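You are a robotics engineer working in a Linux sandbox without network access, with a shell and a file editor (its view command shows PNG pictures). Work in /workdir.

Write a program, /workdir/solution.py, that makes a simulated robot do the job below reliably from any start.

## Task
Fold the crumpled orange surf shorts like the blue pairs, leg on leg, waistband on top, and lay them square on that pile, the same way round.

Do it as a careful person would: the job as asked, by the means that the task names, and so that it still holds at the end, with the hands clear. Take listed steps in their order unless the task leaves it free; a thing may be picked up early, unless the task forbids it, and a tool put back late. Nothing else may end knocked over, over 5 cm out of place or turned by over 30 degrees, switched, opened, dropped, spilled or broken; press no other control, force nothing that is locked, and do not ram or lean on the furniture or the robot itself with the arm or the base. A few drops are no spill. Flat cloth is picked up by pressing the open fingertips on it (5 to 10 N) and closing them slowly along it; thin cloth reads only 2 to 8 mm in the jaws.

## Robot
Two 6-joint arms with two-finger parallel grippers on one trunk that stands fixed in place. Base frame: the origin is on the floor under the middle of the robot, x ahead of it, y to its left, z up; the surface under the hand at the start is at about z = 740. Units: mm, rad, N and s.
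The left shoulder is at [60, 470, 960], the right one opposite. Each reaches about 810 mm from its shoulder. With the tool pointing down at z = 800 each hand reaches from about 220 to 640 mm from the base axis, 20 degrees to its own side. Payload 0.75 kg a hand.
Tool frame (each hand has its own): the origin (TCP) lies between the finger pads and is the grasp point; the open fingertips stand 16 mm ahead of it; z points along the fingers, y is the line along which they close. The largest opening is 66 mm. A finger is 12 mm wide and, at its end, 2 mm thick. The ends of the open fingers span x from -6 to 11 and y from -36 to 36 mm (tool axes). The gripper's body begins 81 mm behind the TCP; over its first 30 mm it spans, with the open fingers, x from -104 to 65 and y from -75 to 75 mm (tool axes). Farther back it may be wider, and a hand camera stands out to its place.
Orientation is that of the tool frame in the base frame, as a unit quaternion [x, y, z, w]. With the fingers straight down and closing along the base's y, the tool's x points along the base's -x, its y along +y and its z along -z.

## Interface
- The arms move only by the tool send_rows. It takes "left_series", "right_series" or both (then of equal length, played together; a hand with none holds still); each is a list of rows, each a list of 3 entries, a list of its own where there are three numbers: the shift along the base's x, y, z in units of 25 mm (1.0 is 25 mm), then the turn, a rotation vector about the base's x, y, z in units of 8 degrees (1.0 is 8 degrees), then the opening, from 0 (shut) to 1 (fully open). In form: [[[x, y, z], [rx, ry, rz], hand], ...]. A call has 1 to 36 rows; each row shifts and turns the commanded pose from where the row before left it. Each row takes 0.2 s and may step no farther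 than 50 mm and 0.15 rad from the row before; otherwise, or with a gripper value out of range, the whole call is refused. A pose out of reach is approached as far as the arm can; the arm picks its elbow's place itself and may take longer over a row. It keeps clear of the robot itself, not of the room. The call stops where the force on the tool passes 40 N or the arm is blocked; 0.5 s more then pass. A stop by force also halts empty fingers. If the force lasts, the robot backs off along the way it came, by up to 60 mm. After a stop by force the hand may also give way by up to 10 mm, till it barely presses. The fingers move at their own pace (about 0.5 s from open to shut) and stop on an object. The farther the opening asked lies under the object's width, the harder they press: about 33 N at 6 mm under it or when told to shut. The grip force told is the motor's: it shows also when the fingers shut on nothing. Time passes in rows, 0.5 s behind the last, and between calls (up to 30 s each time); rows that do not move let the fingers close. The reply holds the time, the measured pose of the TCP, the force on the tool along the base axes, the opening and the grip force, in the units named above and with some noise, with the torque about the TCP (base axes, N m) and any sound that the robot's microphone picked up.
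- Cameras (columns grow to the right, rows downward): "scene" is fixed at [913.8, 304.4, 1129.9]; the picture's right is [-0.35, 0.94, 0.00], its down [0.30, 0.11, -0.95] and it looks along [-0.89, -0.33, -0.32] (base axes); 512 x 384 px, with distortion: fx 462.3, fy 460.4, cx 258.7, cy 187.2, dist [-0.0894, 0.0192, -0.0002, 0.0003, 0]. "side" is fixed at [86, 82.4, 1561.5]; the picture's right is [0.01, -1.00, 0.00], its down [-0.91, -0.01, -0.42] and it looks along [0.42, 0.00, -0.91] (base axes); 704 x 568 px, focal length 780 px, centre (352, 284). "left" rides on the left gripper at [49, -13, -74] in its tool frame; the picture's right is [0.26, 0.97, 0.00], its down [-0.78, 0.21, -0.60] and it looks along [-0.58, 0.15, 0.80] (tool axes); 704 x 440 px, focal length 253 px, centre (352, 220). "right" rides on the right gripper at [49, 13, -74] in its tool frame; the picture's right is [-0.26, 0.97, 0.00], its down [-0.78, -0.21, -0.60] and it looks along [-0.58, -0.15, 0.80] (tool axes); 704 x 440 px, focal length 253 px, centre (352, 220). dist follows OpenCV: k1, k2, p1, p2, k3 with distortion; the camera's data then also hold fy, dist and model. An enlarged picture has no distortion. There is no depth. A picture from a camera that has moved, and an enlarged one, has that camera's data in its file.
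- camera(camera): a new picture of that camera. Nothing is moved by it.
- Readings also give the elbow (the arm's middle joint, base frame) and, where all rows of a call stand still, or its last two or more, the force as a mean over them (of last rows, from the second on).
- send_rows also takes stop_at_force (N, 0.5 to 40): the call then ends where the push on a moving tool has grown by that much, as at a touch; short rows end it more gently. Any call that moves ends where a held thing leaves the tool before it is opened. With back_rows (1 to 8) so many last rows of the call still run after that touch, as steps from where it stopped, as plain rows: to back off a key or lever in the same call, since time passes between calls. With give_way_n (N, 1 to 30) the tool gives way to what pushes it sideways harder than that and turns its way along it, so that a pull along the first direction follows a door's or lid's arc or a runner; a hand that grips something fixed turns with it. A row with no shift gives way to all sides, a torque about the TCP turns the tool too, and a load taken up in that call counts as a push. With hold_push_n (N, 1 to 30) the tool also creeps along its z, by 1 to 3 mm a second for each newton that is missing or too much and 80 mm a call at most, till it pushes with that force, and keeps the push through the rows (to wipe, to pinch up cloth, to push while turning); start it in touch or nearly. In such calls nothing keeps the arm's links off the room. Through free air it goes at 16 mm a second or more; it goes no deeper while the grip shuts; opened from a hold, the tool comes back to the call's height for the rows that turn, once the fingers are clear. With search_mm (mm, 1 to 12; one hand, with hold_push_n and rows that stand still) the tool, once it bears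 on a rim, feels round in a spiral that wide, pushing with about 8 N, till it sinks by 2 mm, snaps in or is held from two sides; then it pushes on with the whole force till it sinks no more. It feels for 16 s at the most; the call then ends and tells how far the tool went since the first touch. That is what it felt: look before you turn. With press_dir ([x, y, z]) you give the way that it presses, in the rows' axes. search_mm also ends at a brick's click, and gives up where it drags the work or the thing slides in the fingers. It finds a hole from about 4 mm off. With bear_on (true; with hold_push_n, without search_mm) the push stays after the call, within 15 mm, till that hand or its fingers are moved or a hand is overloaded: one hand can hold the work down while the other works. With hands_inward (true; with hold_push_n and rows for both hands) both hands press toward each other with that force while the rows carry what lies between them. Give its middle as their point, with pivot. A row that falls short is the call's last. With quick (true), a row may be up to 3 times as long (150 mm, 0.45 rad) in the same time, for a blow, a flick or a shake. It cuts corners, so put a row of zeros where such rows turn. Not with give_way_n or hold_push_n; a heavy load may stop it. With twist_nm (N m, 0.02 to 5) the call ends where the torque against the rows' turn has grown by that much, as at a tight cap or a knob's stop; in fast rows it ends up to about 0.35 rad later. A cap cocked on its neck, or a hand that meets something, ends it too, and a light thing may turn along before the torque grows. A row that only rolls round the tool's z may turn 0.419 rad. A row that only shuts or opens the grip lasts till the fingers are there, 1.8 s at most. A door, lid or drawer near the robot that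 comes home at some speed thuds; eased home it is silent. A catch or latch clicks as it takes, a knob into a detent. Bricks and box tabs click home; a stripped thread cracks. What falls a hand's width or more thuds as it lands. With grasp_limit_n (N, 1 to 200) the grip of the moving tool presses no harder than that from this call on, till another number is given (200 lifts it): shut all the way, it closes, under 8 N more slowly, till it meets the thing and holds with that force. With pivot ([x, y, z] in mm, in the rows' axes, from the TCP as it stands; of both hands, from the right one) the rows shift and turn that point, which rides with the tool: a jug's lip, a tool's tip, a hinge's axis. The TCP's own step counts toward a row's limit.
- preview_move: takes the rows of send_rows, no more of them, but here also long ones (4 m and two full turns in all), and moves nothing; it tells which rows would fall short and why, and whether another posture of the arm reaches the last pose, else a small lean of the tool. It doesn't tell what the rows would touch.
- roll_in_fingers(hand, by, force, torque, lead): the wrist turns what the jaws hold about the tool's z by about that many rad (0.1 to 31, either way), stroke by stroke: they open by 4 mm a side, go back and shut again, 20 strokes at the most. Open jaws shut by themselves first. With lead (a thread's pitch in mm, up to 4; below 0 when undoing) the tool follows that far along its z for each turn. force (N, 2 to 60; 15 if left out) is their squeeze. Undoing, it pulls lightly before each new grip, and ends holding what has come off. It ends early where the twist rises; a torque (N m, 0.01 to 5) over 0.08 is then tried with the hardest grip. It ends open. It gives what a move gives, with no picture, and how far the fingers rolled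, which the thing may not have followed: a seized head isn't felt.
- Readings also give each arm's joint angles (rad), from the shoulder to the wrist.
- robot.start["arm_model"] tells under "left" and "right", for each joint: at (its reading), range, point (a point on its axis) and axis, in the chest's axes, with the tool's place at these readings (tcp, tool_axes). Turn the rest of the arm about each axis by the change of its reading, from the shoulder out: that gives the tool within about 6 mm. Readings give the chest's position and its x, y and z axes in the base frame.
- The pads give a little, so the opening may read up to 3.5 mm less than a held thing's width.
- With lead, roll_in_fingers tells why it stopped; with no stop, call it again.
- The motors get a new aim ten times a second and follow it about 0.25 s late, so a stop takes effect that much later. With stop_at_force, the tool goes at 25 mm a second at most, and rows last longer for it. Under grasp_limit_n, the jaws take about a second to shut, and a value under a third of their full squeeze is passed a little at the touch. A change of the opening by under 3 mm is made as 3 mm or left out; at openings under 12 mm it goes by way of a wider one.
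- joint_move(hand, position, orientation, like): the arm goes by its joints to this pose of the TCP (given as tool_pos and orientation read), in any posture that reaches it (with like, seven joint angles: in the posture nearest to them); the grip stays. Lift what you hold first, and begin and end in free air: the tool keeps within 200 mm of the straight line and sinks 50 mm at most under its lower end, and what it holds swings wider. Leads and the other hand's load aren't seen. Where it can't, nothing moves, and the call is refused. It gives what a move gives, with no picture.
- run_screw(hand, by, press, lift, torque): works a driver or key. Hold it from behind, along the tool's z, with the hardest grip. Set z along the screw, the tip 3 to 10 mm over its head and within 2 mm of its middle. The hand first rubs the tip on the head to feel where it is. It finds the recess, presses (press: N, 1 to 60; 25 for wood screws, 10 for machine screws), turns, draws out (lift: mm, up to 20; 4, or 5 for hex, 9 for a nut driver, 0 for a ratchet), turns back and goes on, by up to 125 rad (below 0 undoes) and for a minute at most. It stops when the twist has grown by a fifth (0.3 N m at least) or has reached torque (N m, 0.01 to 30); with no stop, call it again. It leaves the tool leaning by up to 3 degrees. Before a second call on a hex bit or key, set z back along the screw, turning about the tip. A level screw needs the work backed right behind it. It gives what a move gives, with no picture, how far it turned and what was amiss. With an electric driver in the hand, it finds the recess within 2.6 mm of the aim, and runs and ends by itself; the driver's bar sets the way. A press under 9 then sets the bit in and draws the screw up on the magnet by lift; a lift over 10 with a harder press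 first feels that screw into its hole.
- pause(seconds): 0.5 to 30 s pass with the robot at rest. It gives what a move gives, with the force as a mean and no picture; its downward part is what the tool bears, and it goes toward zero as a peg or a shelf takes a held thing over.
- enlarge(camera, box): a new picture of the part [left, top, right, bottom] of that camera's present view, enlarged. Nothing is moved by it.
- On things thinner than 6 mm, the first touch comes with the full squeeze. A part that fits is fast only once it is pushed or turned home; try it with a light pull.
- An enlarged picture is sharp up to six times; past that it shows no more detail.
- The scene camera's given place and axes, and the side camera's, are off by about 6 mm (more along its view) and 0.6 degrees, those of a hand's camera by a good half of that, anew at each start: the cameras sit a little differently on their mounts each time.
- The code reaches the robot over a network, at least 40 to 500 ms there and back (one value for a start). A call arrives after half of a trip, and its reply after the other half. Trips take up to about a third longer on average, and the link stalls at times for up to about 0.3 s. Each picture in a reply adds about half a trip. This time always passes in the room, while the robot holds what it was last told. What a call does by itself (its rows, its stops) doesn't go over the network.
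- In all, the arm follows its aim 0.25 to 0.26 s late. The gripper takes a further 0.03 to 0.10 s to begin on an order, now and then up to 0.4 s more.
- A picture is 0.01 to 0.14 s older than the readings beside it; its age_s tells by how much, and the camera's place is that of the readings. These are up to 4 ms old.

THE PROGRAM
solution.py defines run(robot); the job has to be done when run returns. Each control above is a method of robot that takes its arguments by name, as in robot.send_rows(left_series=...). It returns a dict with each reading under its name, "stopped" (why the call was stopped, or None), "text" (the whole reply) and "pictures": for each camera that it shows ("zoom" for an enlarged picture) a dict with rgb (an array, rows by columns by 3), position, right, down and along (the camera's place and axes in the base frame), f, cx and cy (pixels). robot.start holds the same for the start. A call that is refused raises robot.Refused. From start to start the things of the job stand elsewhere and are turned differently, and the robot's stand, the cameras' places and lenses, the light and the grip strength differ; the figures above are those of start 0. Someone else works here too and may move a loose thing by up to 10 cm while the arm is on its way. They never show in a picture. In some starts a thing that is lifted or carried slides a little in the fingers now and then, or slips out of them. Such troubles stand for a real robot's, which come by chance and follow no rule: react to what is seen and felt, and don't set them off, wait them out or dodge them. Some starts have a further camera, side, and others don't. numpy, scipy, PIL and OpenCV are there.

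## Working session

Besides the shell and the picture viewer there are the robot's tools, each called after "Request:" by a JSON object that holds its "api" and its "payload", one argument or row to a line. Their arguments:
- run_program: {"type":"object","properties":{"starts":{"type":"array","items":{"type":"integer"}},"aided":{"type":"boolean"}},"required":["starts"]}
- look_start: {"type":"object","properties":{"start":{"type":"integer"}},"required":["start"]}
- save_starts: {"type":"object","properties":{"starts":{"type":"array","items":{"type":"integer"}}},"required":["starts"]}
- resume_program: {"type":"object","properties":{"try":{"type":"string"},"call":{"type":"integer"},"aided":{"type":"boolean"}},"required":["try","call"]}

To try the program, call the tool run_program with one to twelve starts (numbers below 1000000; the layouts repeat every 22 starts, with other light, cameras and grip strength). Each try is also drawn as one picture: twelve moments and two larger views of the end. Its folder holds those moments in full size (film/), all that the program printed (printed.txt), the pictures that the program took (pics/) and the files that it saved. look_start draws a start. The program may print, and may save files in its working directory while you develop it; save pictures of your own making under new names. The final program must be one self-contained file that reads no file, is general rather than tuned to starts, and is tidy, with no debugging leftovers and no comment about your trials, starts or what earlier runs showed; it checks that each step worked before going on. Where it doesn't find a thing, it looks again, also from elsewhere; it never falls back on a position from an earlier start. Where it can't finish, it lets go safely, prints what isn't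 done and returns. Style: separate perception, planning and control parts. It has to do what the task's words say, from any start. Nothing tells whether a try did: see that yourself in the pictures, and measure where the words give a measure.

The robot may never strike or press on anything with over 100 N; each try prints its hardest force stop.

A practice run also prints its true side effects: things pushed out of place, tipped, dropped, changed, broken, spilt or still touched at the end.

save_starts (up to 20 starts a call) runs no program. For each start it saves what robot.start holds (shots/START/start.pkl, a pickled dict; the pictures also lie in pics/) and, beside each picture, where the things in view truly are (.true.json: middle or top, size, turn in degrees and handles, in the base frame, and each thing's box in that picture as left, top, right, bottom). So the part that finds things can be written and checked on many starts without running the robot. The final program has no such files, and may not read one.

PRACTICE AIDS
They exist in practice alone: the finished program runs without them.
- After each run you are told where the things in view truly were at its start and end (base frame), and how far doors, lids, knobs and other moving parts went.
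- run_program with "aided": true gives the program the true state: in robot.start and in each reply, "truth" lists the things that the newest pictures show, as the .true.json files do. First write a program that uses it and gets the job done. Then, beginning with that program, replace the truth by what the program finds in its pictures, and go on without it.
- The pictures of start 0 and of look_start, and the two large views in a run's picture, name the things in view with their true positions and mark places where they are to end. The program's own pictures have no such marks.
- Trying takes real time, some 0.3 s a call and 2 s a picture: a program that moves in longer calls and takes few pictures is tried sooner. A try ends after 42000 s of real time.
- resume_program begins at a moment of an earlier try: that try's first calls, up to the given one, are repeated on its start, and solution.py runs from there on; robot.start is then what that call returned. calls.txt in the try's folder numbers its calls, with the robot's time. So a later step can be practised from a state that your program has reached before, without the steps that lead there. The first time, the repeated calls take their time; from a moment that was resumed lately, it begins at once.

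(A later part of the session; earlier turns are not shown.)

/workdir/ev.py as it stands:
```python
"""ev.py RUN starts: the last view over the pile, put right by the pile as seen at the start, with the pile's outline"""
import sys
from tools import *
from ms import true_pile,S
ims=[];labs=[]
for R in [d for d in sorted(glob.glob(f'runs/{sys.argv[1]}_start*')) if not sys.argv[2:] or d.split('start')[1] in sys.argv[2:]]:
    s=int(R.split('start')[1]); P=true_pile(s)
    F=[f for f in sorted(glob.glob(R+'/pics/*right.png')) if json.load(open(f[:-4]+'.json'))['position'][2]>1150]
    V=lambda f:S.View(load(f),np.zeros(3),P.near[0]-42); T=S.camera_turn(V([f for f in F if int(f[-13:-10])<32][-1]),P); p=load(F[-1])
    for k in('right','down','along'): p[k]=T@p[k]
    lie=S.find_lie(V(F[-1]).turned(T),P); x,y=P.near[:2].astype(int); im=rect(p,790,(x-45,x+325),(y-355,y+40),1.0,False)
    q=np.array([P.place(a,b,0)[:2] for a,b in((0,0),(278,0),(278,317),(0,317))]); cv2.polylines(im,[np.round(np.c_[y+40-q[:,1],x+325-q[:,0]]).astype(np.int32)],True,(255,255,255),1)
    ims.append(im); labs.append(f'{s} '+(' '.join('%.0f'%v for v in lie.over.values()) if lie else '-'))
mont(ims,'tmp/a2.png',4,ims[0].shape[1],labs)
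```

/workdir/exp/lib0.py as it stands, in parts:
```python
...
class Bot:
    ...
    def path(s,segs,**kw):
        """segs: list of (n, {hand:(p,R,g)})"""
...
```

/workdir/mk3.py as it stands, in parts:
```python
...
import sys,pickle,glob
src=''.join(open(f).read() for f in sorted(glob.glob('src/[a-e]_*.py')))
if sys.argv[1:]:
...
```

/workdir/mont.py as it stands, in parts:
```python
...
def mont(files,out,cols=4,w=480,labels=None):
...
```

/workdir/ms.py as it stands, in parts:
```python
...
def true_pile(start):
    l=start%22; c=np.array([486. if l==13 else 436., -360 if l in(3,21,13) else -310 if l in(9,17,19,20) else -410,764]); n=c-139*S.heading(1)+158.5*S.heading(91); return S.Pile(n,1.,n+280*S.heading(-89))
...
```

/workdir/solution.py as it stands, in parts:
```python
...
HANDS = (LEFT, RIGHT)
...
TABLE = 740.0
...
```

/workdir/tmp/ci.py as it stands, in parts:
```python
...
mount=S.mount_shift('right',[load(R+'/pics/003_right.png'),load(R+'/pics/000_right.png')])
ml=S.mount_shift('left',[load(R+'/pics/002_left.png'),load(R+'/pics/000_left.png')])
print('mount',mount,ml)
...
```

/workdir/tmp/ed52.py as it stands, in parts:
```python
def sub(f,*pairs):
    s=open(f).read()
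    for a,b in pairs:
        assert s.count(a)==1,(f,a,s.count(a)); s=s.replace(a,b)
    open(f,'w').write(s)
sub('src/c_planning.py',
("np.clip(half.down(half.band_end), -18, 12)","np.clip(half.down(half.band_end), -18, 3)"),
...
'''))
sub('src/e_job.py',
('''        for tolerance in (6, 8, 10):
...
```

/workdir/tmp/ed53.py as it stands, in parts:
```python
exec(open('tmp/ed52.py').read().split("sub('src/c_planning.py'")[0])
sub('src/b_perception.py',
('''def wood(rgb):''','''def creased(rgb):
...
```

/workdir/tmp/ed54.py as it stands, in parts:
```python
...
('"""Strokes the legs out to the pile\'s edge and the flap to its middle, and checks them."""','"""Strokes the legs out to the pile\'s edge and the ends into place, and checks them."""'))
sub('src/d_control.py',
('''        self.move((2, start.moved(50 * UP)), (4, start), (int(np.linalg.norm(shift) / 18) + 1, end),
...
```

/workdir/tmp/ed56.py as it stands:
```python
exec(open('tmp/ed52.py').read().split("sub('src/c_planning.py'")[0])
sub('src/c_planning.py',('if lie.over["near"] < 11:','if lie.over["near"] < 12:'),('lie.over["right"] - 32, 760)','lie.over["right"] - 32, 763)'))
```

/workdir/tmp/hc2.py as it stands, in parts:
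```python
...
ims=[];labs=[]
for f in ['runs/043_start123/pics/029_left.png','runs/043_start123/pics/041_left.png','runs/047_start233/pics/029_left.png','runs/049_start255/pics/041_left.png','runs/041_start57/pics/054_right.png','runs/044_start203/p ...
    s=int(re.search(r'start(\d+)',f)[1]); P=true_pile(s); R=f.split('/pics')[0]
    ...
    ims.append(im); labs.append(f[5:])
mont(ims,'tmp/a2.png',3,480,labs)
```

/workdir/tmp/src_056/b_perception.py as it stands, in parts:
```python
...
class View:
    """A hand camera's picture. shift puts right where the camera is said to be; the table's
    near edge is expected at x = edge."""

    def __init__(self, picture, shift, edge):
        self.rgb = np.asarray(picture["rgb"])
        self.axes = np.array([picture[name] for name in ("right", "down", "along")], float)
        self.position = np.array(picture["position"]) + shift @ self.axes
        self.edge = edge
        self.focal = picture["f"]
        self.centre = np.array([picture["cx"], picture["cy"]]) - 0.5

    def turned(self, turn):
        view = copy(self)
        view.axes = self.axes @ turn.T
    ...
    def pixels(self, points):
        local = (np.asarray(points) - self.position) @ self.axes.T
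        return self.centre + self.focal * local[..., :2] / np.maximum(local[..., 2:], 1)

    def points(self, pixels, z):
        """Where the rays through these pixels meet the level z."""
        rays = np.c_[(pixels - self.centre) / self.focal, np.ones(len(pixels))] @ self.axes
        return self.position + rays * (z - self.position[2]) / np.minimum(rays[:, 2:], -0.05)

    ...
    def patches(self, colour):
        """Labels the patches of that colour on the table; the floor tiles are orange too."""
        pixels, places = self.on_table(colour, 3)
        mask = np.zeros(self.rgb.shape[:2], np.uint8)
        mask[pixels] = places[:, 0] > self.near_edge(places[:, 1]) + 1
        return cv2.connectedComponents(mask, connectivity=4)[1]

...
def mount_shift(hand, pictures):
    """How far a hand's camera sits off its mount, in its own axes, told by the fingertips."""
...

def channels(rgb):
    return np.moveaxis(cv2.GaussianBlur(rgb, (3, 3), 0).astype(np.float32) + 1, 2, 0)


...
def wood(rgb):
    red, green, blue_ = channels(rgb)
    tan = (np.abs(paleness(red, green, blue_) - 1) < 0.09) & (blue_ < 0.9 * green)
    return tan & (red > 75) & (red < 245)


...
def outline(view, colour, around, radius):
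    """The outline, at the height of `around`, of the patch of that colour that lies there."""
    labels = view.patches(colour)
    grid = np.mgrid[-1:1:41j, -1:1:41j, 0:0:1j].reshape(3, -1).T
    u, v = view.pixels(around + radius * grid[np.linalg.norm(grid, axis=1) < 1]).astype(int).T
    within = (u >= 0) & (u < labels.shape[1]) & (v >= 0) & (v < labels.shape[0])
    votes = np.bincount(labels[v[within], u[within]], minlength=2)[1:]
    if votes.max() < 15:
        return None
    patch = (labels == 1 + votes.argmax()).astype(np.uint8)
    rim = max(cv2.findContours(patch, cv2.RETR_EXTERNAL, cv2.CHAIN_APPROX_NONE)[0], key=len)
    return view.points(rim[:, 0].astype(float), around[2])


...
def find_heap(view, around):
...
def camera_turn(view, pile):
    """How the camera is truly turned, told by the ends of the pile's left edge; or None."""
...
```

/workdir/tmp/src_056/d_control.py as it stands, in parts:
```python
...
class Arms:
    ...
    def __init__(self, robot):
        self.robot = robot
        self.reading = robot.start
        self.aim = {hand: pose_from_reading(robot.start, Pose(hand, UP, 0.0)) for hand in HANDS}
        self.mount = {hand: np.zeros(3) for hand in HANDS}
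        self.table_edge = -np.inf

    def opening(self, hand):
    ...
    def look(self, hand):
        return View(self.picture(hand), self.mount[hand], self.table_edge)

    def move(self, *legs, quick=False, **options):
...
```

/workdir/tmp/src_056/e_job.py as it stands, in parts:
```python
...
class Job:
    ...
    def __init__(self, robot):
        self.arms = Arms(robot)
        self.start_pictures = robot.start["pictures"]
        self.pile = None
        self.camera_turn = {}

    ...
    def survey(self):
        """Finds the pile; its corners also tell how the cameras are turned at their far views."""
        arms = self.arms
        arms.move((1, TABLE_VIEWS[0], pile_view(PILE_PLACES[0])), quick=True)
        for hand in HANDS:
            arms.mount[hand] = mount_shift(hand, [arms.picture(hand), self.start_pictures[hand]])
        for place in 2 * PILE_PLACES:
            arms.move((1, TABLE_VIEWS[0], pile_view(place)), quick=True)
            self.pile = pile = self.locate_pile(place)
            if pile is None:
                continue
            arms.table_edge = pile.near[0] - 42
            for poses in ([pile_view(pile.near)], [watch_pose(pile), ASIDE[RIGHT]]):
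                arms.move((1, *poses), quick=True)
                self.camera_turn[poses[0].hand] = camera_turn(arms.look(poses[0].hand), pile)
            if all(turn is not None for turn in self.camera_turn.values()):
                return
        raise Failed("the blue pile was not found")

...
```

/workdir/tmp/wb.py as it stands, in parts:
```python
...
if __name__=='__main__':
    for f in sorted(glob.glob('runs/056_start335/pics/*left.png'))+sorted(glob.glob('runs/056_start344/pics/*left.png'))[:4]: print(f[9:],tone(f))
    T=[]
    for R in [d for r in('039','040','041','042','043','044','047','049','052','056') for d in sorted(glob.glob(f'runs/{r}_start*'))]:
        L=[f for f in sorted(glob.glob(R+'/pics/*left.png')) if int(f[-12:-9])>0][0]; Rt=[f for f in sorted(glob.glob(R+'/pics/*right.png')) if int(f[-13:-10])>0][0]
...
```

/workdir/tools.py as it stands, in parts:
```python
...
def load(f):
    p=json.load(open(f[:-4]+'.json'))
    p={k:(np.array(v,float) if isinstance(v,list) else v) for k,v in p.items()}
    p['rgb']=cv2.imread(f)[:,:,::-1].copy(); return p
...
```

```bash
cd /workdir && cat > tmp/ed57.py <<'E'
exec(open('tmp/ed52.py').read().split("sub('src/c_planning.py'")[0])
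sub('src/b_perception.py',
('''    """A hand camera's picture. shift puts right where the camera is said to be; the table's
    near edge is expected at x = edge."""

    def __init__(self, picture, shift, edge):
        self.rgb = np.asarray(picture["rgb"])
''','''    """A hand camera's picture. shift puts right where the camera is said to be, and gains its
    colours; the table's near edge is expected at x = edge."""

    def __init__(self, picture, shift, edge, gains=1.0):
        self.rgb = np.minimum(np.asarray(picture["rgb"]) * gains, 255).astype(np.uint8)
'''),
('''    def points(self, pixels, z):''','''    def cells(self, points):
        """The rows and columns of those points that are in the picture."""
        u, v = self.pixels(points).astype(int).T
        within = (u >= 0) & (u < self.rgb.shape[1]) & (v >= 0) & (v < self.rgb.shape[0])
        return v[within], u[within]

    def points(self, pixels, z):'''),
('''def channels(rgb):''','''# The shares of green and blue for one of red that the wood shows: the least and the most.
WOOD_TONES = np.array([(0.74, 0.48), (0.86, 0.68)])


def white_balance(view):
    """Gains for red, green and blue that take out a camera's colour cast, told by the wood."""
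    table = np.mgrid[380:700:10, -450:350:10, TABLE:TABLE + 1].reshape(3, -1).T
    colours = view.rgb[view.cells(table)] + 1.0
    warm = colours[colours[:, 0] > np.maximum(colours[:, 2], 60)]
    if len(warm) < 100:
        return np.ones(3)
    tone = np.median(warm[:, 1:] / warm[:, :1], axis=0)
    return np.r_[1, np.clip(tone, *WOOD_TONES) / tone]


def channels(rgb):'''),
('''    u, v = view.pixels(around + radius * grid[np.linalg.norm(grid, axis=1) < 1]).astype(int).T
    within = (u >= 0) & (u < labels.shape[1]) & (v >= 0) & (v < labels.shape[0])
    votes = np.bincount(labels[v[within], u[within]], minlength=2)[1:]
''','''    disc = around + radius * grid[np.linalg.norm(grid, axis=1) < 1]
    votes = np.bincount(labels[view.cells(disc)], minlength=2)[1:]
'''))
sub('src/d_control.py',
('''        self.table_edge = -np.inf
''','''        self.gains = {hand: np.ones(3) for hand in HANDS}
        self.table_edge = -np.inf
'''),
('''        return View(self.picture(hand), self.mount[hand], self.table_edge)
''','''        return View(self.picture(hand), self.mount[hand], self.table_edge, self.gains[hand])

    def calibrate(self, hand):
        """From a view over the table: how the camera sits on its mount, and its colour cast."""
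        picture = self.picture(hand)
        self.mount[hand] = mount_shift(hand, [picture, self.robot.start["pictures"][hand]])
        self.gains[hand] = white_balance(View(picture, self.mount[hand], self.table_edge))
'''))
sub('src/e_job.py',
('''        self.start_pictures = robot.start["pictures"]
''',''),
('''            arms.mount[hand] = mount_shift(hand, [arms.picture(hand), self.start_pictures[hand]])
''','''            arms.calibrate(hand)
'''))
E
python tmp/ed57.py && python mk3.py && awk 'length>100' solution.py
cat > tmp/wb2.py <<'E'
import sys,glob,types,re
sys.path.insert(0,'.')
from tools import *
from ms import true_pile
S=types.ModuleType('S'); sys.modules['S']=S; exec(''.join(open(f).read() for f in sorted(glob.glob('src/[a-e]_*.py'))),S.__dict__)
np.set_printoptions(precision=2); Z=np.zeros(3)
first=lambda R,h:[f for f in sorted(glob.glob(f'{R}/pics/*{h}.png')) if int(f.split('/')[-1][:3])>0][0]
n=0
for R in [d for r in('039','040','041','042','043','044','047','049','052','056') for d in sorted(glob.glob(f'runs/{r}_start*'))]:
    for h in S.HANDS:
        g=S.white_balance(S.View(load(first(R,h)),Z,-np.inf)); n+=1
        if np.abs(g-1).max()>.025: print(R[5:],h,g)
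print(n)
R='runs/056_start335'; P=true_pile(335); g=S.white_balance(S.View(load(first(R,'left')),Z,-np.inf)); ims=[]
for gains in (1.,g):
    v=S.View(load(R+'/pics/029_left.png'),Z,252,gains); T=S.camera_turn(v,P); print('turn',None if T is None else np.degrees(S.Rotation.from_matrix(T).as_rotvec()))
    print(S.find_heap(S.View(load(R+'/pics/002_left.png'),Z,252,gains),np.array([450.,110,0])))
    for f in('000','002','029'):
        v=S.View(load(f'{R}/pics/{f}_left.png'),Z,252,gains); im=v.rgb[:,:,::-1].copy()
        for c,k in((S.orange,(0,255,0)),(S.blue,(255,255,255))): cv2.drawContours(im,cv2.findContours((v.patches(c)>0).astype(np.uint8),1,1)[0],-1,k,1)
        ims.append(im)
mont(ims,'tmp/a2.png',3,520,['raw']*3+['balanced']*3)
# synthetic casts: how far the outline of the largest patch moves
for R in ('runs/056_start314','runs/056_start344','runs/056_start346','runs/052_start329'):
  P=true_pile(int(R.split('start')[1]))
  for cast in ((1.2,.9,.74),(.82,1.05,1.3)):
    def tint(f): p=load(f); p['rgb']=np.minimum(p['rgb']*np.array(cast),255).astype(np.uint8); return p
    out=[]
    for h in S.HANDS:
        g0=S.white_balance(S.View(load(first(R,h)),Z,-np.inf)); g=S.white_balance(S.View(tint(first(R,h)),Z,-np.inf))
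        for f in sorted(glob.glob(f'{R}/pics/*{h}.png'))[1::2]:
            c=S.blue if int(f.split('/')[-1][:3])<28 else S.orange
            big=lambda v:(lambda L:L==np.bincount(L.ravel(),minlength=2)[1:].argmax()+1)(v.patches(c))
            a=big(S.View(load(f),Z,252,g0)); iou=lambda b:(a&b).sum()/max(1,(a|b).sum())
            out.append((iou(big(S.View(tint(f),Z,252))),iou(big(S.View(tint(f),Z,252,g)))))
    out=np.array(out); print(R[5:],cast,len(out),'raw: min, 10%, median',np.percentile(out[:,0],[0,10,50]),'balanced',np.percentile(out[:,1],[0,10,50]))
E
time python tmp/wb2.py
```

```text
039_start32 left [1.   0.97 1.  ]
039_start34 left [1.   1.04 1.06]
039_start34 right [1.   1.   1.04]
040_start50 left [1.   1.01 1.04]
041_start50 left [1.   1.01 1.04]
041_start54 right [1.   1.   1.04]
042_start70 left [1.   1.01 1.05]
042_start70 right [1.   1.02 1.07]
042_start72 right [1.   1.01 1.04]
042_start76 left [1.   1.03 1.06]
042_start76 right [1.   1.01 1.05]
042_start79 right [1.   1.08 1.15]
043_start103 right [1.   1.   1.06]
043_start99 right [1.   1.02 1.07]
044_start205 right [1.   1.01 1.04]
049_start255 left [1.   1.   1.04]
049_start255 right [1.   1.   1.03]
052_start321 right [1.   1.01 1.05]
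056_start335 left [1.   1.29 1.5 ]
056_start335 right [1.   1.01 1.06]
056_start342 right [1.   1.01 1.03]
056_start344 left [1.   1.05 1.1 ]
240
turn None
Heap(waist=array([468.6 , 208.58, 761.  ]), hems=array([297.36,  19.65, 751.  ]))
turn [-3.36  1.77  1.73]
Heap(waist=array([472.08, 178.62, 761.  ]), hems=array([311.18,  13.27, 751.  ]))
056_start314 (1.2, 0.9, 0.74) 24 raw: min, 10%, median [0.   0.56 0.96] balanced [0.   0.92 0.99]
056_start314 (0.82, 1.05, 1.3) 24 raw: min, 10%, median [0.   0.   0.01] balanced [0.   0.96 0.99]
056_start344 (1.2, 0.9, 0.74) 24 raw: min, 10%, median [0.   0.04 0.49] balanced [0.39 0.54 0.96]
056_start344 (0.82, 1.05, 1.3) 24 raw: min, 10%, median [0.08 0.45 0.9 ] balanced [0.1  0.51 0.92]
056_start346 (1.2, 0.9, 0.74) 20 raw: min, 10%, median [0.01 0.51 0.83] balanced [0.2  0.72 0.96]
056_start346 (0.82, 1.05, 1.3) 20 raw: min, 10%, median [0. 0. 0.] balanced [0.18 0.84 0.99]
052_start329 (1.2, 0.9, 0.74) 27 raw: min, 10%, median [0.   0.65 0.97] balanced [0.   0.94 0.99]
052_start329 (0.82, 1.05, 1.3) 27 raw: min, 10%, median [0. 0. 0.] balanced [0.   0.   0.32]
real	0m49.392s
user	0m59.686s
sys	0m5.820s
```

View /workdir/tmp/a2.png

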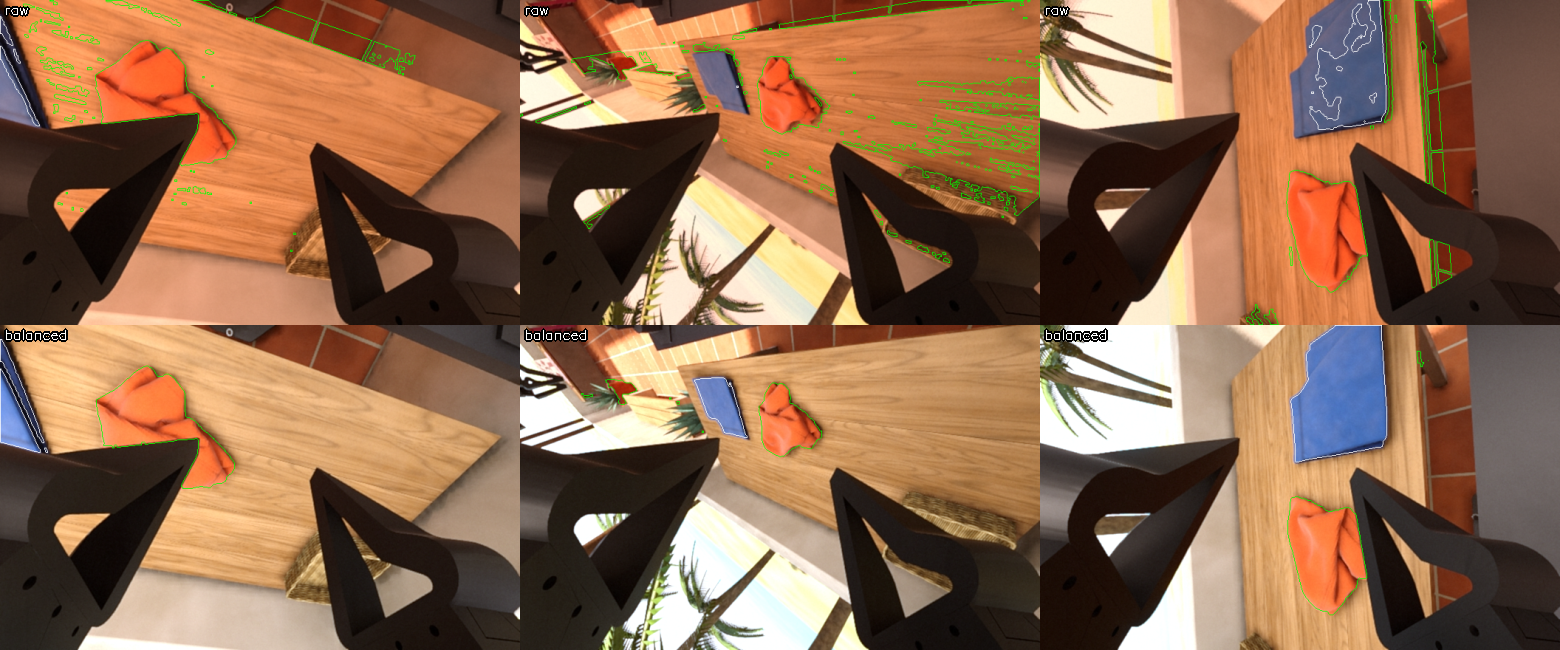

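```bash
cd /workdir && cat > tmp/ed58.py <<'E'
exec(open('tmp/ed52.py').read().split("sub('src/c_planning.py'")[0])
sub('src/b_perception.py',
('''    warm = colours[colours[:, 0] > np.maximum(colours[:, 2], 60)]
    if len(warm) < 100:
        return np.ones(3)
    tone = np.median(warm[:, 1:] / warm[:, :1], axis=0)
''','''    warm = colours[colours[:, 0] > np.maximum(0.7 * colours[:, 2], 60)]
    if len(warm) < 100:
        return np.ones(3)
    tone = np.median(warm[:, 1:] / warm[:, :1], axis=0)
'''))
E
python tmp/ed58.py && python mk3.py && python tmp/wb2.py | tail -36; python dry5.py 22 13 | tail -6; awk 'length>100' solution.py; python -m pyflakes solution.py 2>&1 | head
```

```text
039_start32 left [1.   0.97 1.  ]
039_start34 left [1.   1.04 1.06]
039_start34 right [1.   1.   1.04]
040_start50 left [1.   1.01 1.04]
041_start50 left [1.   1.01 1.04]
041_start54 right [1.   1.   1.04]
042_start70 left [1.   1.01 1.05]
042_start70 right [1.   1.02 1.07]
042_start72 right [1.   1.01 1.04]
042_start76 left [1.   1.03 1.06]
042_start76 right [1.   1.01 1.05]
042_start79 right [1.   1.08 1.15]
043_start103 right [1.   1.   1.06]
043_start99 right [1.   1.02 1.07]
044_start205 right [1.   1.01 1.04]
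049_start255 left [1.   1.   1.04]
049_start255 right [1.   1.   1.03]
052_start321 right [1.   1.01 1.05]
056_start335 left [1.   1.28 1.47]
056_start335 right [1.   1.01 1.05]
056_start342 right [1.   1.01 1.03]
056_start344 left [1.   1.05 1.1 ]
240
turn None
Heap(waist=array([468.6 , 208.58, 761.  ]), hems=array([297.36,  19.65, 751.  ]))
turn [-3.36  1.77  1.73]
Heap(waist=array([472.1 , 178.61, 761.  ]), hems=array([311.44,  13.85, 751.  ]))
056_start314 (1.2, 0.9, 0.74) 24 raw: min, 10%, median [0.   0.56 0.96] balanced [0.   0.92 0.99]
056_start314 (0.82, 1.05, 1.3) 24 raw: min, 10%, median [0.   0.   0.01] balanced [0.   0.96 0.99]
056_start344 (1.2, 0.9, 0.74) 24 raw: min, 10%, median [0.   0.04 0.49] balanced [0.39 0.54 0.96]
056_start344 (0.82, 1.05, 1.3) 24 raw: min, 10%, median [0.08 0.45 0.9 ] balanced [0.1  0.51 0.92]
056_start346 (1.2, 0.9, 0.74) 20 raw: min, 10%, median [0.01 0.51 0.83] balanced [0.17 0.71 0.96]
056_start346 (0.82, 1.05, 1.3) 20 raw: min, 10%, median [0. 0. 0.] balanced [0.22 0.84 0.99]
052_start329 (1.2, 0.9, 0.74) 27 raw: min, 10%, median [0.   0.65 0.97] balanced [0.   0.96 0.99]
052_start329 (0.82, 1.05, 1.3) 27 raw: min, 10%, median [0. 0. 0.] balanced [0.16 0.58 0.99]
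Not done: the shorts lie folded on the pile, but differ from it: near edge by 18 mm, far edge by -32 mm, left edge by 19 mm
cpu 12.2

== start 13
Not done: the shorts lie folded on the pile, but differ from it: near edge by 17 mm, far edge by -33 mm, left edge by 19 mm
cpu 9.2
python3.13: No module named pyflakes
```

```bash
cd /workdir && cp -r src tmp/src_057 && cp solution.py tmp/solution_057.py && ls runs | grep -E "start(352|353|355|357|361|365|367|369|371|372|373)$"; md5sum solution.py
```

```text
5dac2d52a786c3badc8f34ce6bd8423c  solution.py
```

Request:
{"api": "run_program", "payload": {
  "starts": [335,352,353,355,357,361,365,367,369,371,372,373],
  "aided": false
}}

```text
start 335: the program ran to its end; ended at 181 s after 123 calls; force stops 0; side effects: none; picture: runs/057_start335/film.png
truly, at the start (base frame, mm): orange surf shorts middle [480.0, 6.0, 767.0], its own corners (two of the hem, then the upper outer ends) [[526.0, -30.0, 741.0], [514.0, 94.0, 741.0], [520.0, 37.0, 753.0], [570.0, 9.0, 741.0]], the middle of its top edge [499.0, 147.0, 773.0], 24% lying open; folded blue shorts middle [436.0, -410.0, 764.0], turned -89.0 degrees; folded blue shorts middle [428.0, -413.0, 748.0], turned -91.0 degrees
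truly, at the end (base frame, mm): orange surf shorts middle [430.0, -397.0, 783.0], its own corners (two of the hem, then the upper outer ends) [[468.0, -556.0, 778.0], [507.0, -546.0, 782.0], [574.0, -458.0, 779.0], [566.0, -436.0, 813.0]], the middle of its top edge [572.0, -269.0, 794.0], 30% lying open
The shorts lie folded on the pile.

start 352: the program ran to its end; ended at 137 s after 119 calls; force stops 0; side effects: none; picture: runs/057_start352/film.png
truly, at the start (base frame, mm): orange surf shorts middle [443.0, 123.0, 767.0], its own corners (two of the hem, then the upper outer ends) [[492.0, 92.0, 741.0], [467.0, 215.0, 741.0], [479.0, 158.0, 753.0], [531.0, 136.0, 741.0]], the middle of its top edge [446.0, 265.0, 773.0], 24% lying open; folded blue shorts middle [436.0, -410.0, 764.0], turned -89.0 degrees; folded blue shorts middle [428.0, -413.0, 748.0], turned -91.0 degrees
truly, at the end (base frame, mm): orange surf shorts middle [422.0, -392.0, 783.0], its own corners (two of the hem, then the upper outer ends) [[472.0, -566.0, 779.0], [484.0, -543.0, 792.0], [582.0, -441.0, 781.0], [555.0, -437.0, 807.0]], the middle of its top edge [562.0, -267.0, 793.0], 30% lying open
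The shorts lie folded on the pile.

start 353: the program ran to its end; ended at 160 s after 108 calls; force stops 0; side effects: none; picture: runs/057_start353/film.png
truly, at the start (base frame, mm): orange surf shorts middle [471.0, 75.0, 767.0], its own corners (two of the hem, then the upper outer ends) [[508.0, 32.0, 741.0], [521.0, 155.0, 741.0], [516.0, 98.0, 753.0], [558.0, 61.0, 741.0]], the middle of its top edge [516.0, 210.0, 773.0], 24% lying open; folded blue shorts middle [436.0, -410.0, 764.0], turned -89.0 degrees; folded blue shorts middle [428.0, -413.0, 748.0], turned -91.0 degrees
truly, at the end (base frame, mm): orange surf shorts middle [421.0, -398.0, 782.0], its own corners (two of the hem, then the upper outer ends) [[452.0, -579.0, 767.0], [450.0, -568.0, 790.0], [583.0, -439.0, 781.0], [556.0, -439.0, 813.0]], the middle of its top edge [570.0, -270.0, 796.0], 31% lying open
The shorts lie folded on the pile.

start 355: the program ran to its end; ended at 127 s after 112 calls; force stops 0; side effects: none; picture: runs/057_start355/film.png
truly, at the start (base frame, mm): orange surf shorts middle [474.0, 66.0, 767.0], its own corners (two of the hem, then the upper outer ends) [[513.0, 24.0, 741.0], [522.0, 148.0, 741.0], [519.0, 90.0, 753.0], [562.0, 54.0, 741.0]], the middle of its top edge [516.0, 203.0, 773.0], 24% lying open; folded blue shorts middle [436.0, -360.0, 764.0], turned -89.0 degrees; folded blue shorts middle [428.0, -363.0, 748.0], turned -91.0 degrees
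truly, at the end (base frame, mm): orange surf shorts middle [431.0, -352.0, 783.0], its own corners (two of the hem, then the upper outer ends) [[461.0, -522.0, 782.0], [483.0, -511.0, 782.0], [579.0, -403.0, 777.0], [569.0, -402.0, 809.0]], the middle of its top edge [577.0, -228.0, 788.0], 29% lying open
The shorts lie folded on the pile.

start 357: the program ran to its end; ended at 162 s after 126 calls; force stops 0; side effects: none; picture: runs/057_start357/film.png
truly, at the start (base frame, mm): orange surf shorts middle [480.0, 6.0, 767.0], its own corners (two of the hem, then the upper outer ends) [[526.0, -30.0, 741.0], [514.0, 94.0, 741.0], [520.0, 37.0, 753.0], [570.0, 9.0, 741.0]], the middle of its top edge [499.0, 147.0, 773.0], 24% lying open
truly, at the end (base frame, mm): orange surf shorts middle [429.0, -395.0, 783.0], its own corners (two of the hem, then the upper outer ends) [[492.0, -543.0, 777.0], [540.0, -520.0, 770.0], [567.0, -454.0, 781.0], [557.0, -441.0, 814.0]], the middle of its top edge [559.0, -274.0, 802.0], 29% lying open
The shorts lie folded on the pile.

start 361: the program ran to its end; ended at 187 s after 121 calls; force stops 0; side effects: none; picture: runs/057_start361/film.png
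truly, at the start (base frame, mm): orange surf shorts middle [478.0, 160.0, 767.0], its own corners (two of the hem, then the upper outer ends) [[530.0, 135.0, 741.0], [491.0, 254.0, 741.0], [510.0, 199.0, 753.0], [564.0, 183.0, 741.0]], the middle of its top edge [465.0, 302.0, 774.0], 24% lying open; folded blue shorts middle [436.0, -310.0, 764.0], turned -89.0 degrees; folded blue shorts middle [428.0, -313.0, 748.0], turned -91.0 degrees
truly, at the end (base frame, mm): orange surf shorts middle [425.0, -298.0, 783.0], its own corners (two of the hem, then the upper outer ends) [[461.0, -477.0, 775.0], [479.0, -469.0, 781.0], [553.0, -350.0, 775.0], [561.0, -342.0, 810.0]], the middle of its top edge [564.0, -169.0, 796.0], 30% lying open
The shorts lie folded on the pile.

start 365: the program ran to its end; ended at 150 s after 133 calls; force stops 0; side effects: none; picture: runs/057_start365/film.png
truly, at the start (base frame, mm): orange surf shorts middle [498.0, 135.0, 767.0], its own corners (two of the hem, then the upper outer ends) [[531.0, 88.0, 741.0], [556.0, 210.0, 741.0], [545.0, 153.0, 753.0], [584.0, 112.0, 741.0]], the middle of its top edge [557.0, 265.0, 774.0], 24% lying open; folded blue shorts middle [486.0, -360.0, 764.0], turned -89.0 degrees; folded blue shorts middle [478.0, -363.0, 748.0], turned -91.0 degrees
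truly, at the end (base frame, mm): orange surf shorts middle [473.0, -343.0, 784.0], its own corners (two of the hem, then the upper outer ends) [[519.0, -519.0, 781.0], [518.0, -506.0, 788.0], [618.0, -381.0, 778.0], [605.0, -398.0, 808.0]], the middle of its top edge [615.0, -218.0, 798.0], 29% lying open
The shorts lie folded on the pile.

start 367: the program ran to its end; ended at 143 s after 112 calls; force stops 0; side effects: none; picture: runs/057_start367/film.png
truly, at the start (base frame, mm): orange surf shorts middle [465.0, 72.0, 767.0], its own corners (two of the hem, then the upper outer ends) [[511.0, 37.0, 741.0], [497.0, 160.0, 741.0], [504.0, 103.0, 753.0], [554.0, 77.0, 741.0]], the middle of its top edge [481.0, 213.0, 773.0], 24% lying open; folded blue shorts middle [436.0, -410.0, 764.0], turned -89.0 degrees; folded blue shorts middle [428.0, -413.0, 748.0], turned -91.0 degrees
truly, at the end (base frame, mm): orange surf shorts middle [433.0, -406.0, 783.0], its own corners (two of the hem, then the upper outer ends) [[493.0, -574.0, 782.0], [515.0, -562.0, 774.0], [570.0, -457.0, 778.0], [568.0, -438.0, 812.0]], the middle of its top edge [561.0, -279.0, 786.0], 30% lying open
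The shorts lie folded on the pile.

start 369: the program ran to its end; ended at 137 s after 121 calls; force stops 0; side effects: none; picture: runs/057_start369/film.png
truly, at the start (base frame, mm): orange surf shorts middle [437.0, 127.0, 767.0], its own corners (two of the hem, then the upper outer ends) [[483.0, 91.0, 741.0], [472.0, 215.0, 741.0], [477.0, 157.0, 753.0], [526.0, 129.0, 741.0]], the middle of its top edge [457.0, 268.0, 773.0], 24% lying open; folded blue shorts middle [436.0, -310.0, 764.0], turned -89.0 degrees; folded blue shorts middle [428.0, -313.0, 748.0], turned -91.0 degrees
truly, at the end (base frame, mm): orange surf shorts middle [429.0, -290.0, 784.0], its own corners (two of the hem, then the upper outer ends) [[447.0, -461.0, 773.0], [442.0, -473.0, 786.0], [589.0, -341.0, 781.0], [561.0, -339.0, 805.0]], the middle of its top edge [582.0, -168.0, 792.0], 30% lying open
The shorts lie folded on the pile.

start 371: the program ran to its end; ended at 154 s after 131 calls; force stops 0; side effects: none; picture: runs/057_start371/film.png
truly, at the start (base frame, mm): orange surf shorts middle [452.0, 200.0, 767.0], its own corners (two of the hem, then the upper outer ends) [[503.0, 173.0, 741.0], [469.0, 293.0, 741.0], [486.0, 237.0, 753.0], [539.0, 219.0, 741.0]], the middle of its top edge [445.0, 342.0, 773.0], 24% lying open; folded blue shorts middle [436.0, -310.0, 764.0], turned -89.0 degrees; folded blue shorts middle [428.0, -313.0, 748.0], turned -91.0 degrees
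truly, at the end (base frame, mm): orange surf shorts middle [428.0, -303.0, 785.0], its own corners (two of the hem, then the upper outer ends) [[473.0, -463.0, 781.0], [522.0, -439.0, 777.0], [558.0, -365.0, 777.0], [562.0, -359.0, 809.0]], the middle of its top edge [572.0, -188.0, 793.0], 29% lying open
The shorts lie folded on the pile.

start 372: the program ran to its end; ended at 164 s after 130 calls; force stops 0; side effects: none; picture: runs/057_start372/film.png
truly, at the start (base frame, mm): orange surf shorts middle [452.0, 207.0, 767.0], its own corners (two of the hem, then the upper outer ends) [[488.0, 163.0, 741.0], [503.0, 286.0, 741.0], [497.0, 229.0, 753.0], [539.0, 192.0, 741.0]], the middle of its top edge [500.0, 341.0, 773.0], 24% lying open; folded blue shorts middle [436.0, -310.0, 764.0], turned -89.0 degrees; folded blue shorts middle [428.0, -313.0, 748.0], turned -91.0 degrees
truly, at the end (base frame, mm): orange surf shorts middle [429.0, -295.0, 784.0], its own corners (two of the hem, then the upper outer ends) [[506.0, -444.0, 780.0], [533.0, -426.0, 774.0], [555.0, -353.0, 775.0], [558.0, -353.0, 811.0]], the middle of its top edge [564.0, -175.0, 798.0], 29% lying open
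The shorts lie folded on the pile.

start 373: the program ran to its end; ended at 156 s after 123 calls; force stops 0; side effects: none; picture: runs/057_start373/film.png
truly, at the start (base frame, mm): orange surf shorts middle [482.0, 81.0, 767.0], its own corners (two of the hem, then the upper outer ends) [[515.0, 34.0, 741.0], [541.0, 155.0, 741.0], [529.0, 99.0, 753.0], [568.0, 58.0, 741.0]], the middle of its top edge [542.0, 210.0, 773.0], 24% lying open; folded blue shorts middle [436.0, -360.0, 764.0], turned -89.0 degrees; folded blue shorts middle [428.0, -363.0, 748.0], turned -91.0 degrees
truly, at the end (base frame, mm): orange surf shorts middle [427.0, -342.0, 783.0], its own corners (two of the hem, then the upper outer ends) [[466.0, -501.0, 778.0], [497.0, -492.0, 780.0], [571.0, -401.0, 775.0], [566.0, -391.0, 813.0]], the middle of its top edge [575.0, -222.0, 797.0], 30% lying open
The shorts lie folded on the pile.
```

```bash
cd /workdir && md5sum solution.py runs/057_start373/solution.py && python ms.py 057; python ev.py 057
```

```text
5dac2d52a786c3badc8f34ce6bd8423c  solution.py
5dac2d52a786c3badc8f34ce6bd8423c  runs/057_start373/solution.py
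335  5   -9    7   -3   -5 K  23   3 ->   -4    4   -4   -5 K  18   4
352  0    2   -5   -1   -1 K  10   4
353  1    6    1   -0    6 K  17   5
355  3   -7    6  -10   10 K  28  10
357  5  -22   17   -3  -13 K  23   3 ->  -22   17   -6  -11 K  23   5 ->   -6   -3   -7  -12 K  10   6
361  9    8    2   -3   10 K  22   3
365 13    4   -9    5   -3 K  27  -6
367 15  -21    2   -9    4 K  22  10
369 17    6    7   10    1 K  32 -12
371 19   -5    5  -15    2 K  17  15
372 20  -15    0   -3  -22 K  15   3 ->  -12   -4   -6  -16 K  15   5
373 21   -1    5    1  -10 K  19  -2
```

View /workdir/tmp/a2.png

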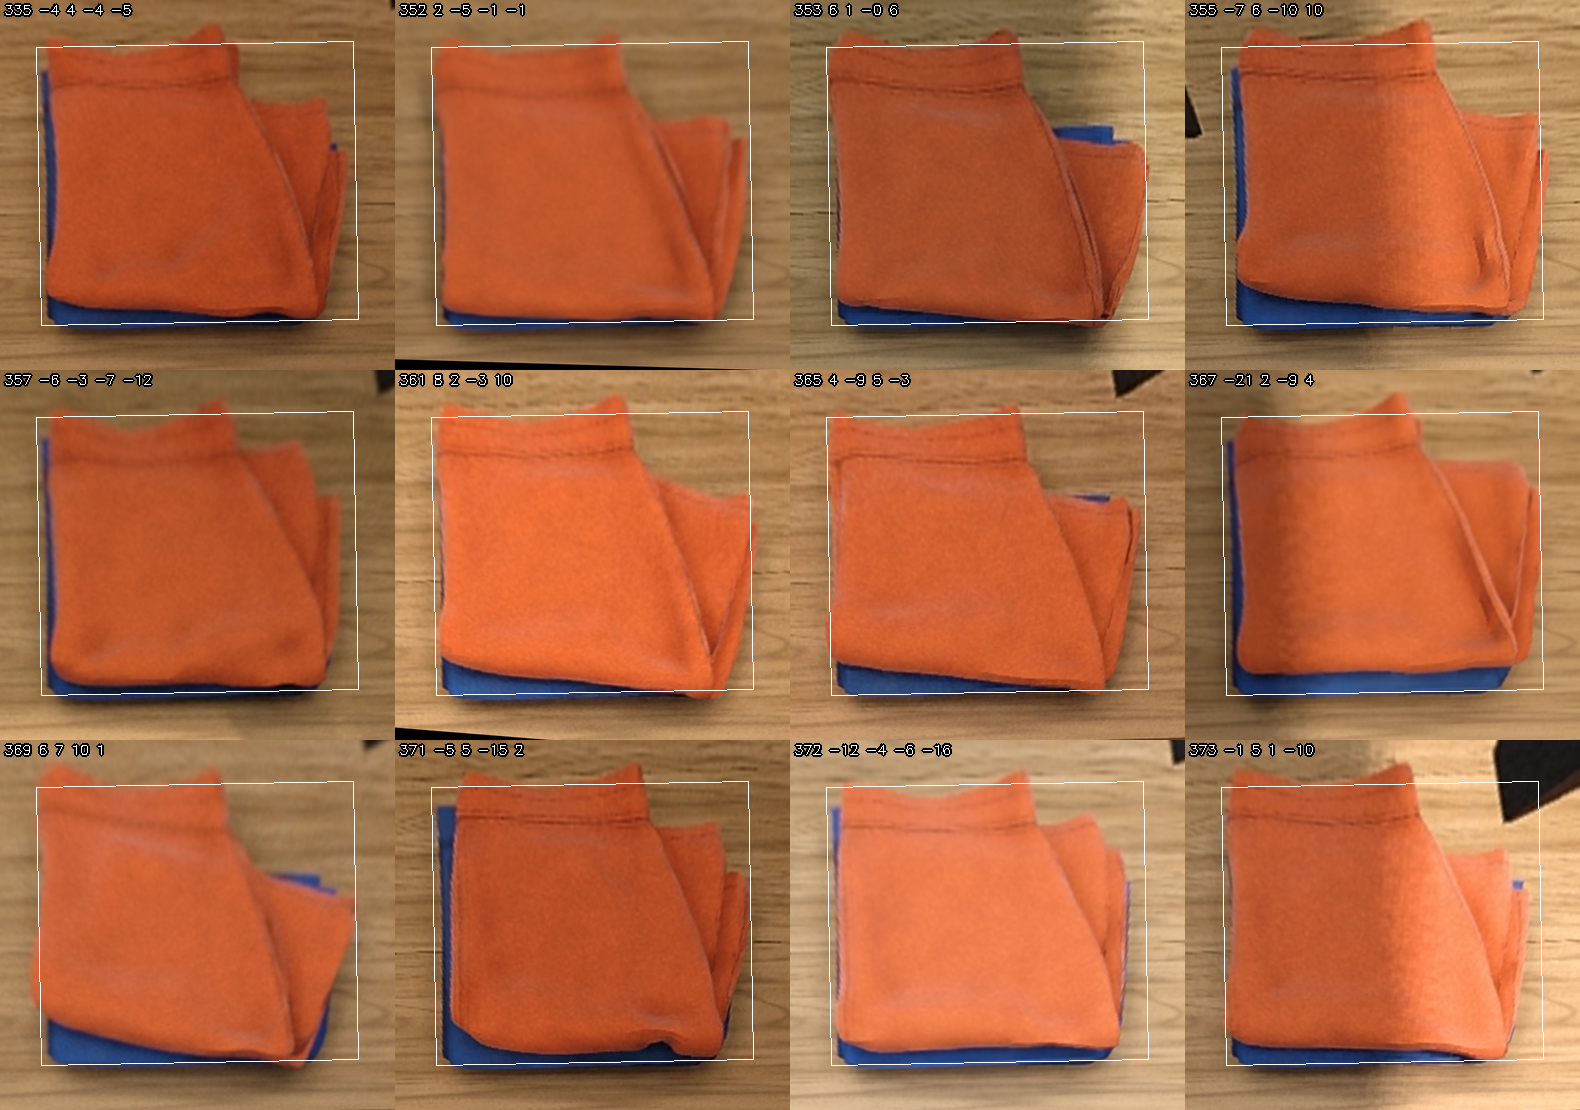

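```bash
cd /workdir && md5sum solution.py tmp/solution_057.py && python3 -c "import ast;ast.parse(open('solution.py').read());print('parses')" && wc -l solution.py && grep -nE "open\(|pickle|np\.load|imread|imwrite|truth" solution.py || echo "no file access or truth use"
```

```text
5dac2d52a786c3badc8f34ce6bd8423c  solution.py
5dac2d52a786c3badc8f34ce6bd8423c  tmp/solution_057.py
parses
1404 solution.py
no file access or truth use
```

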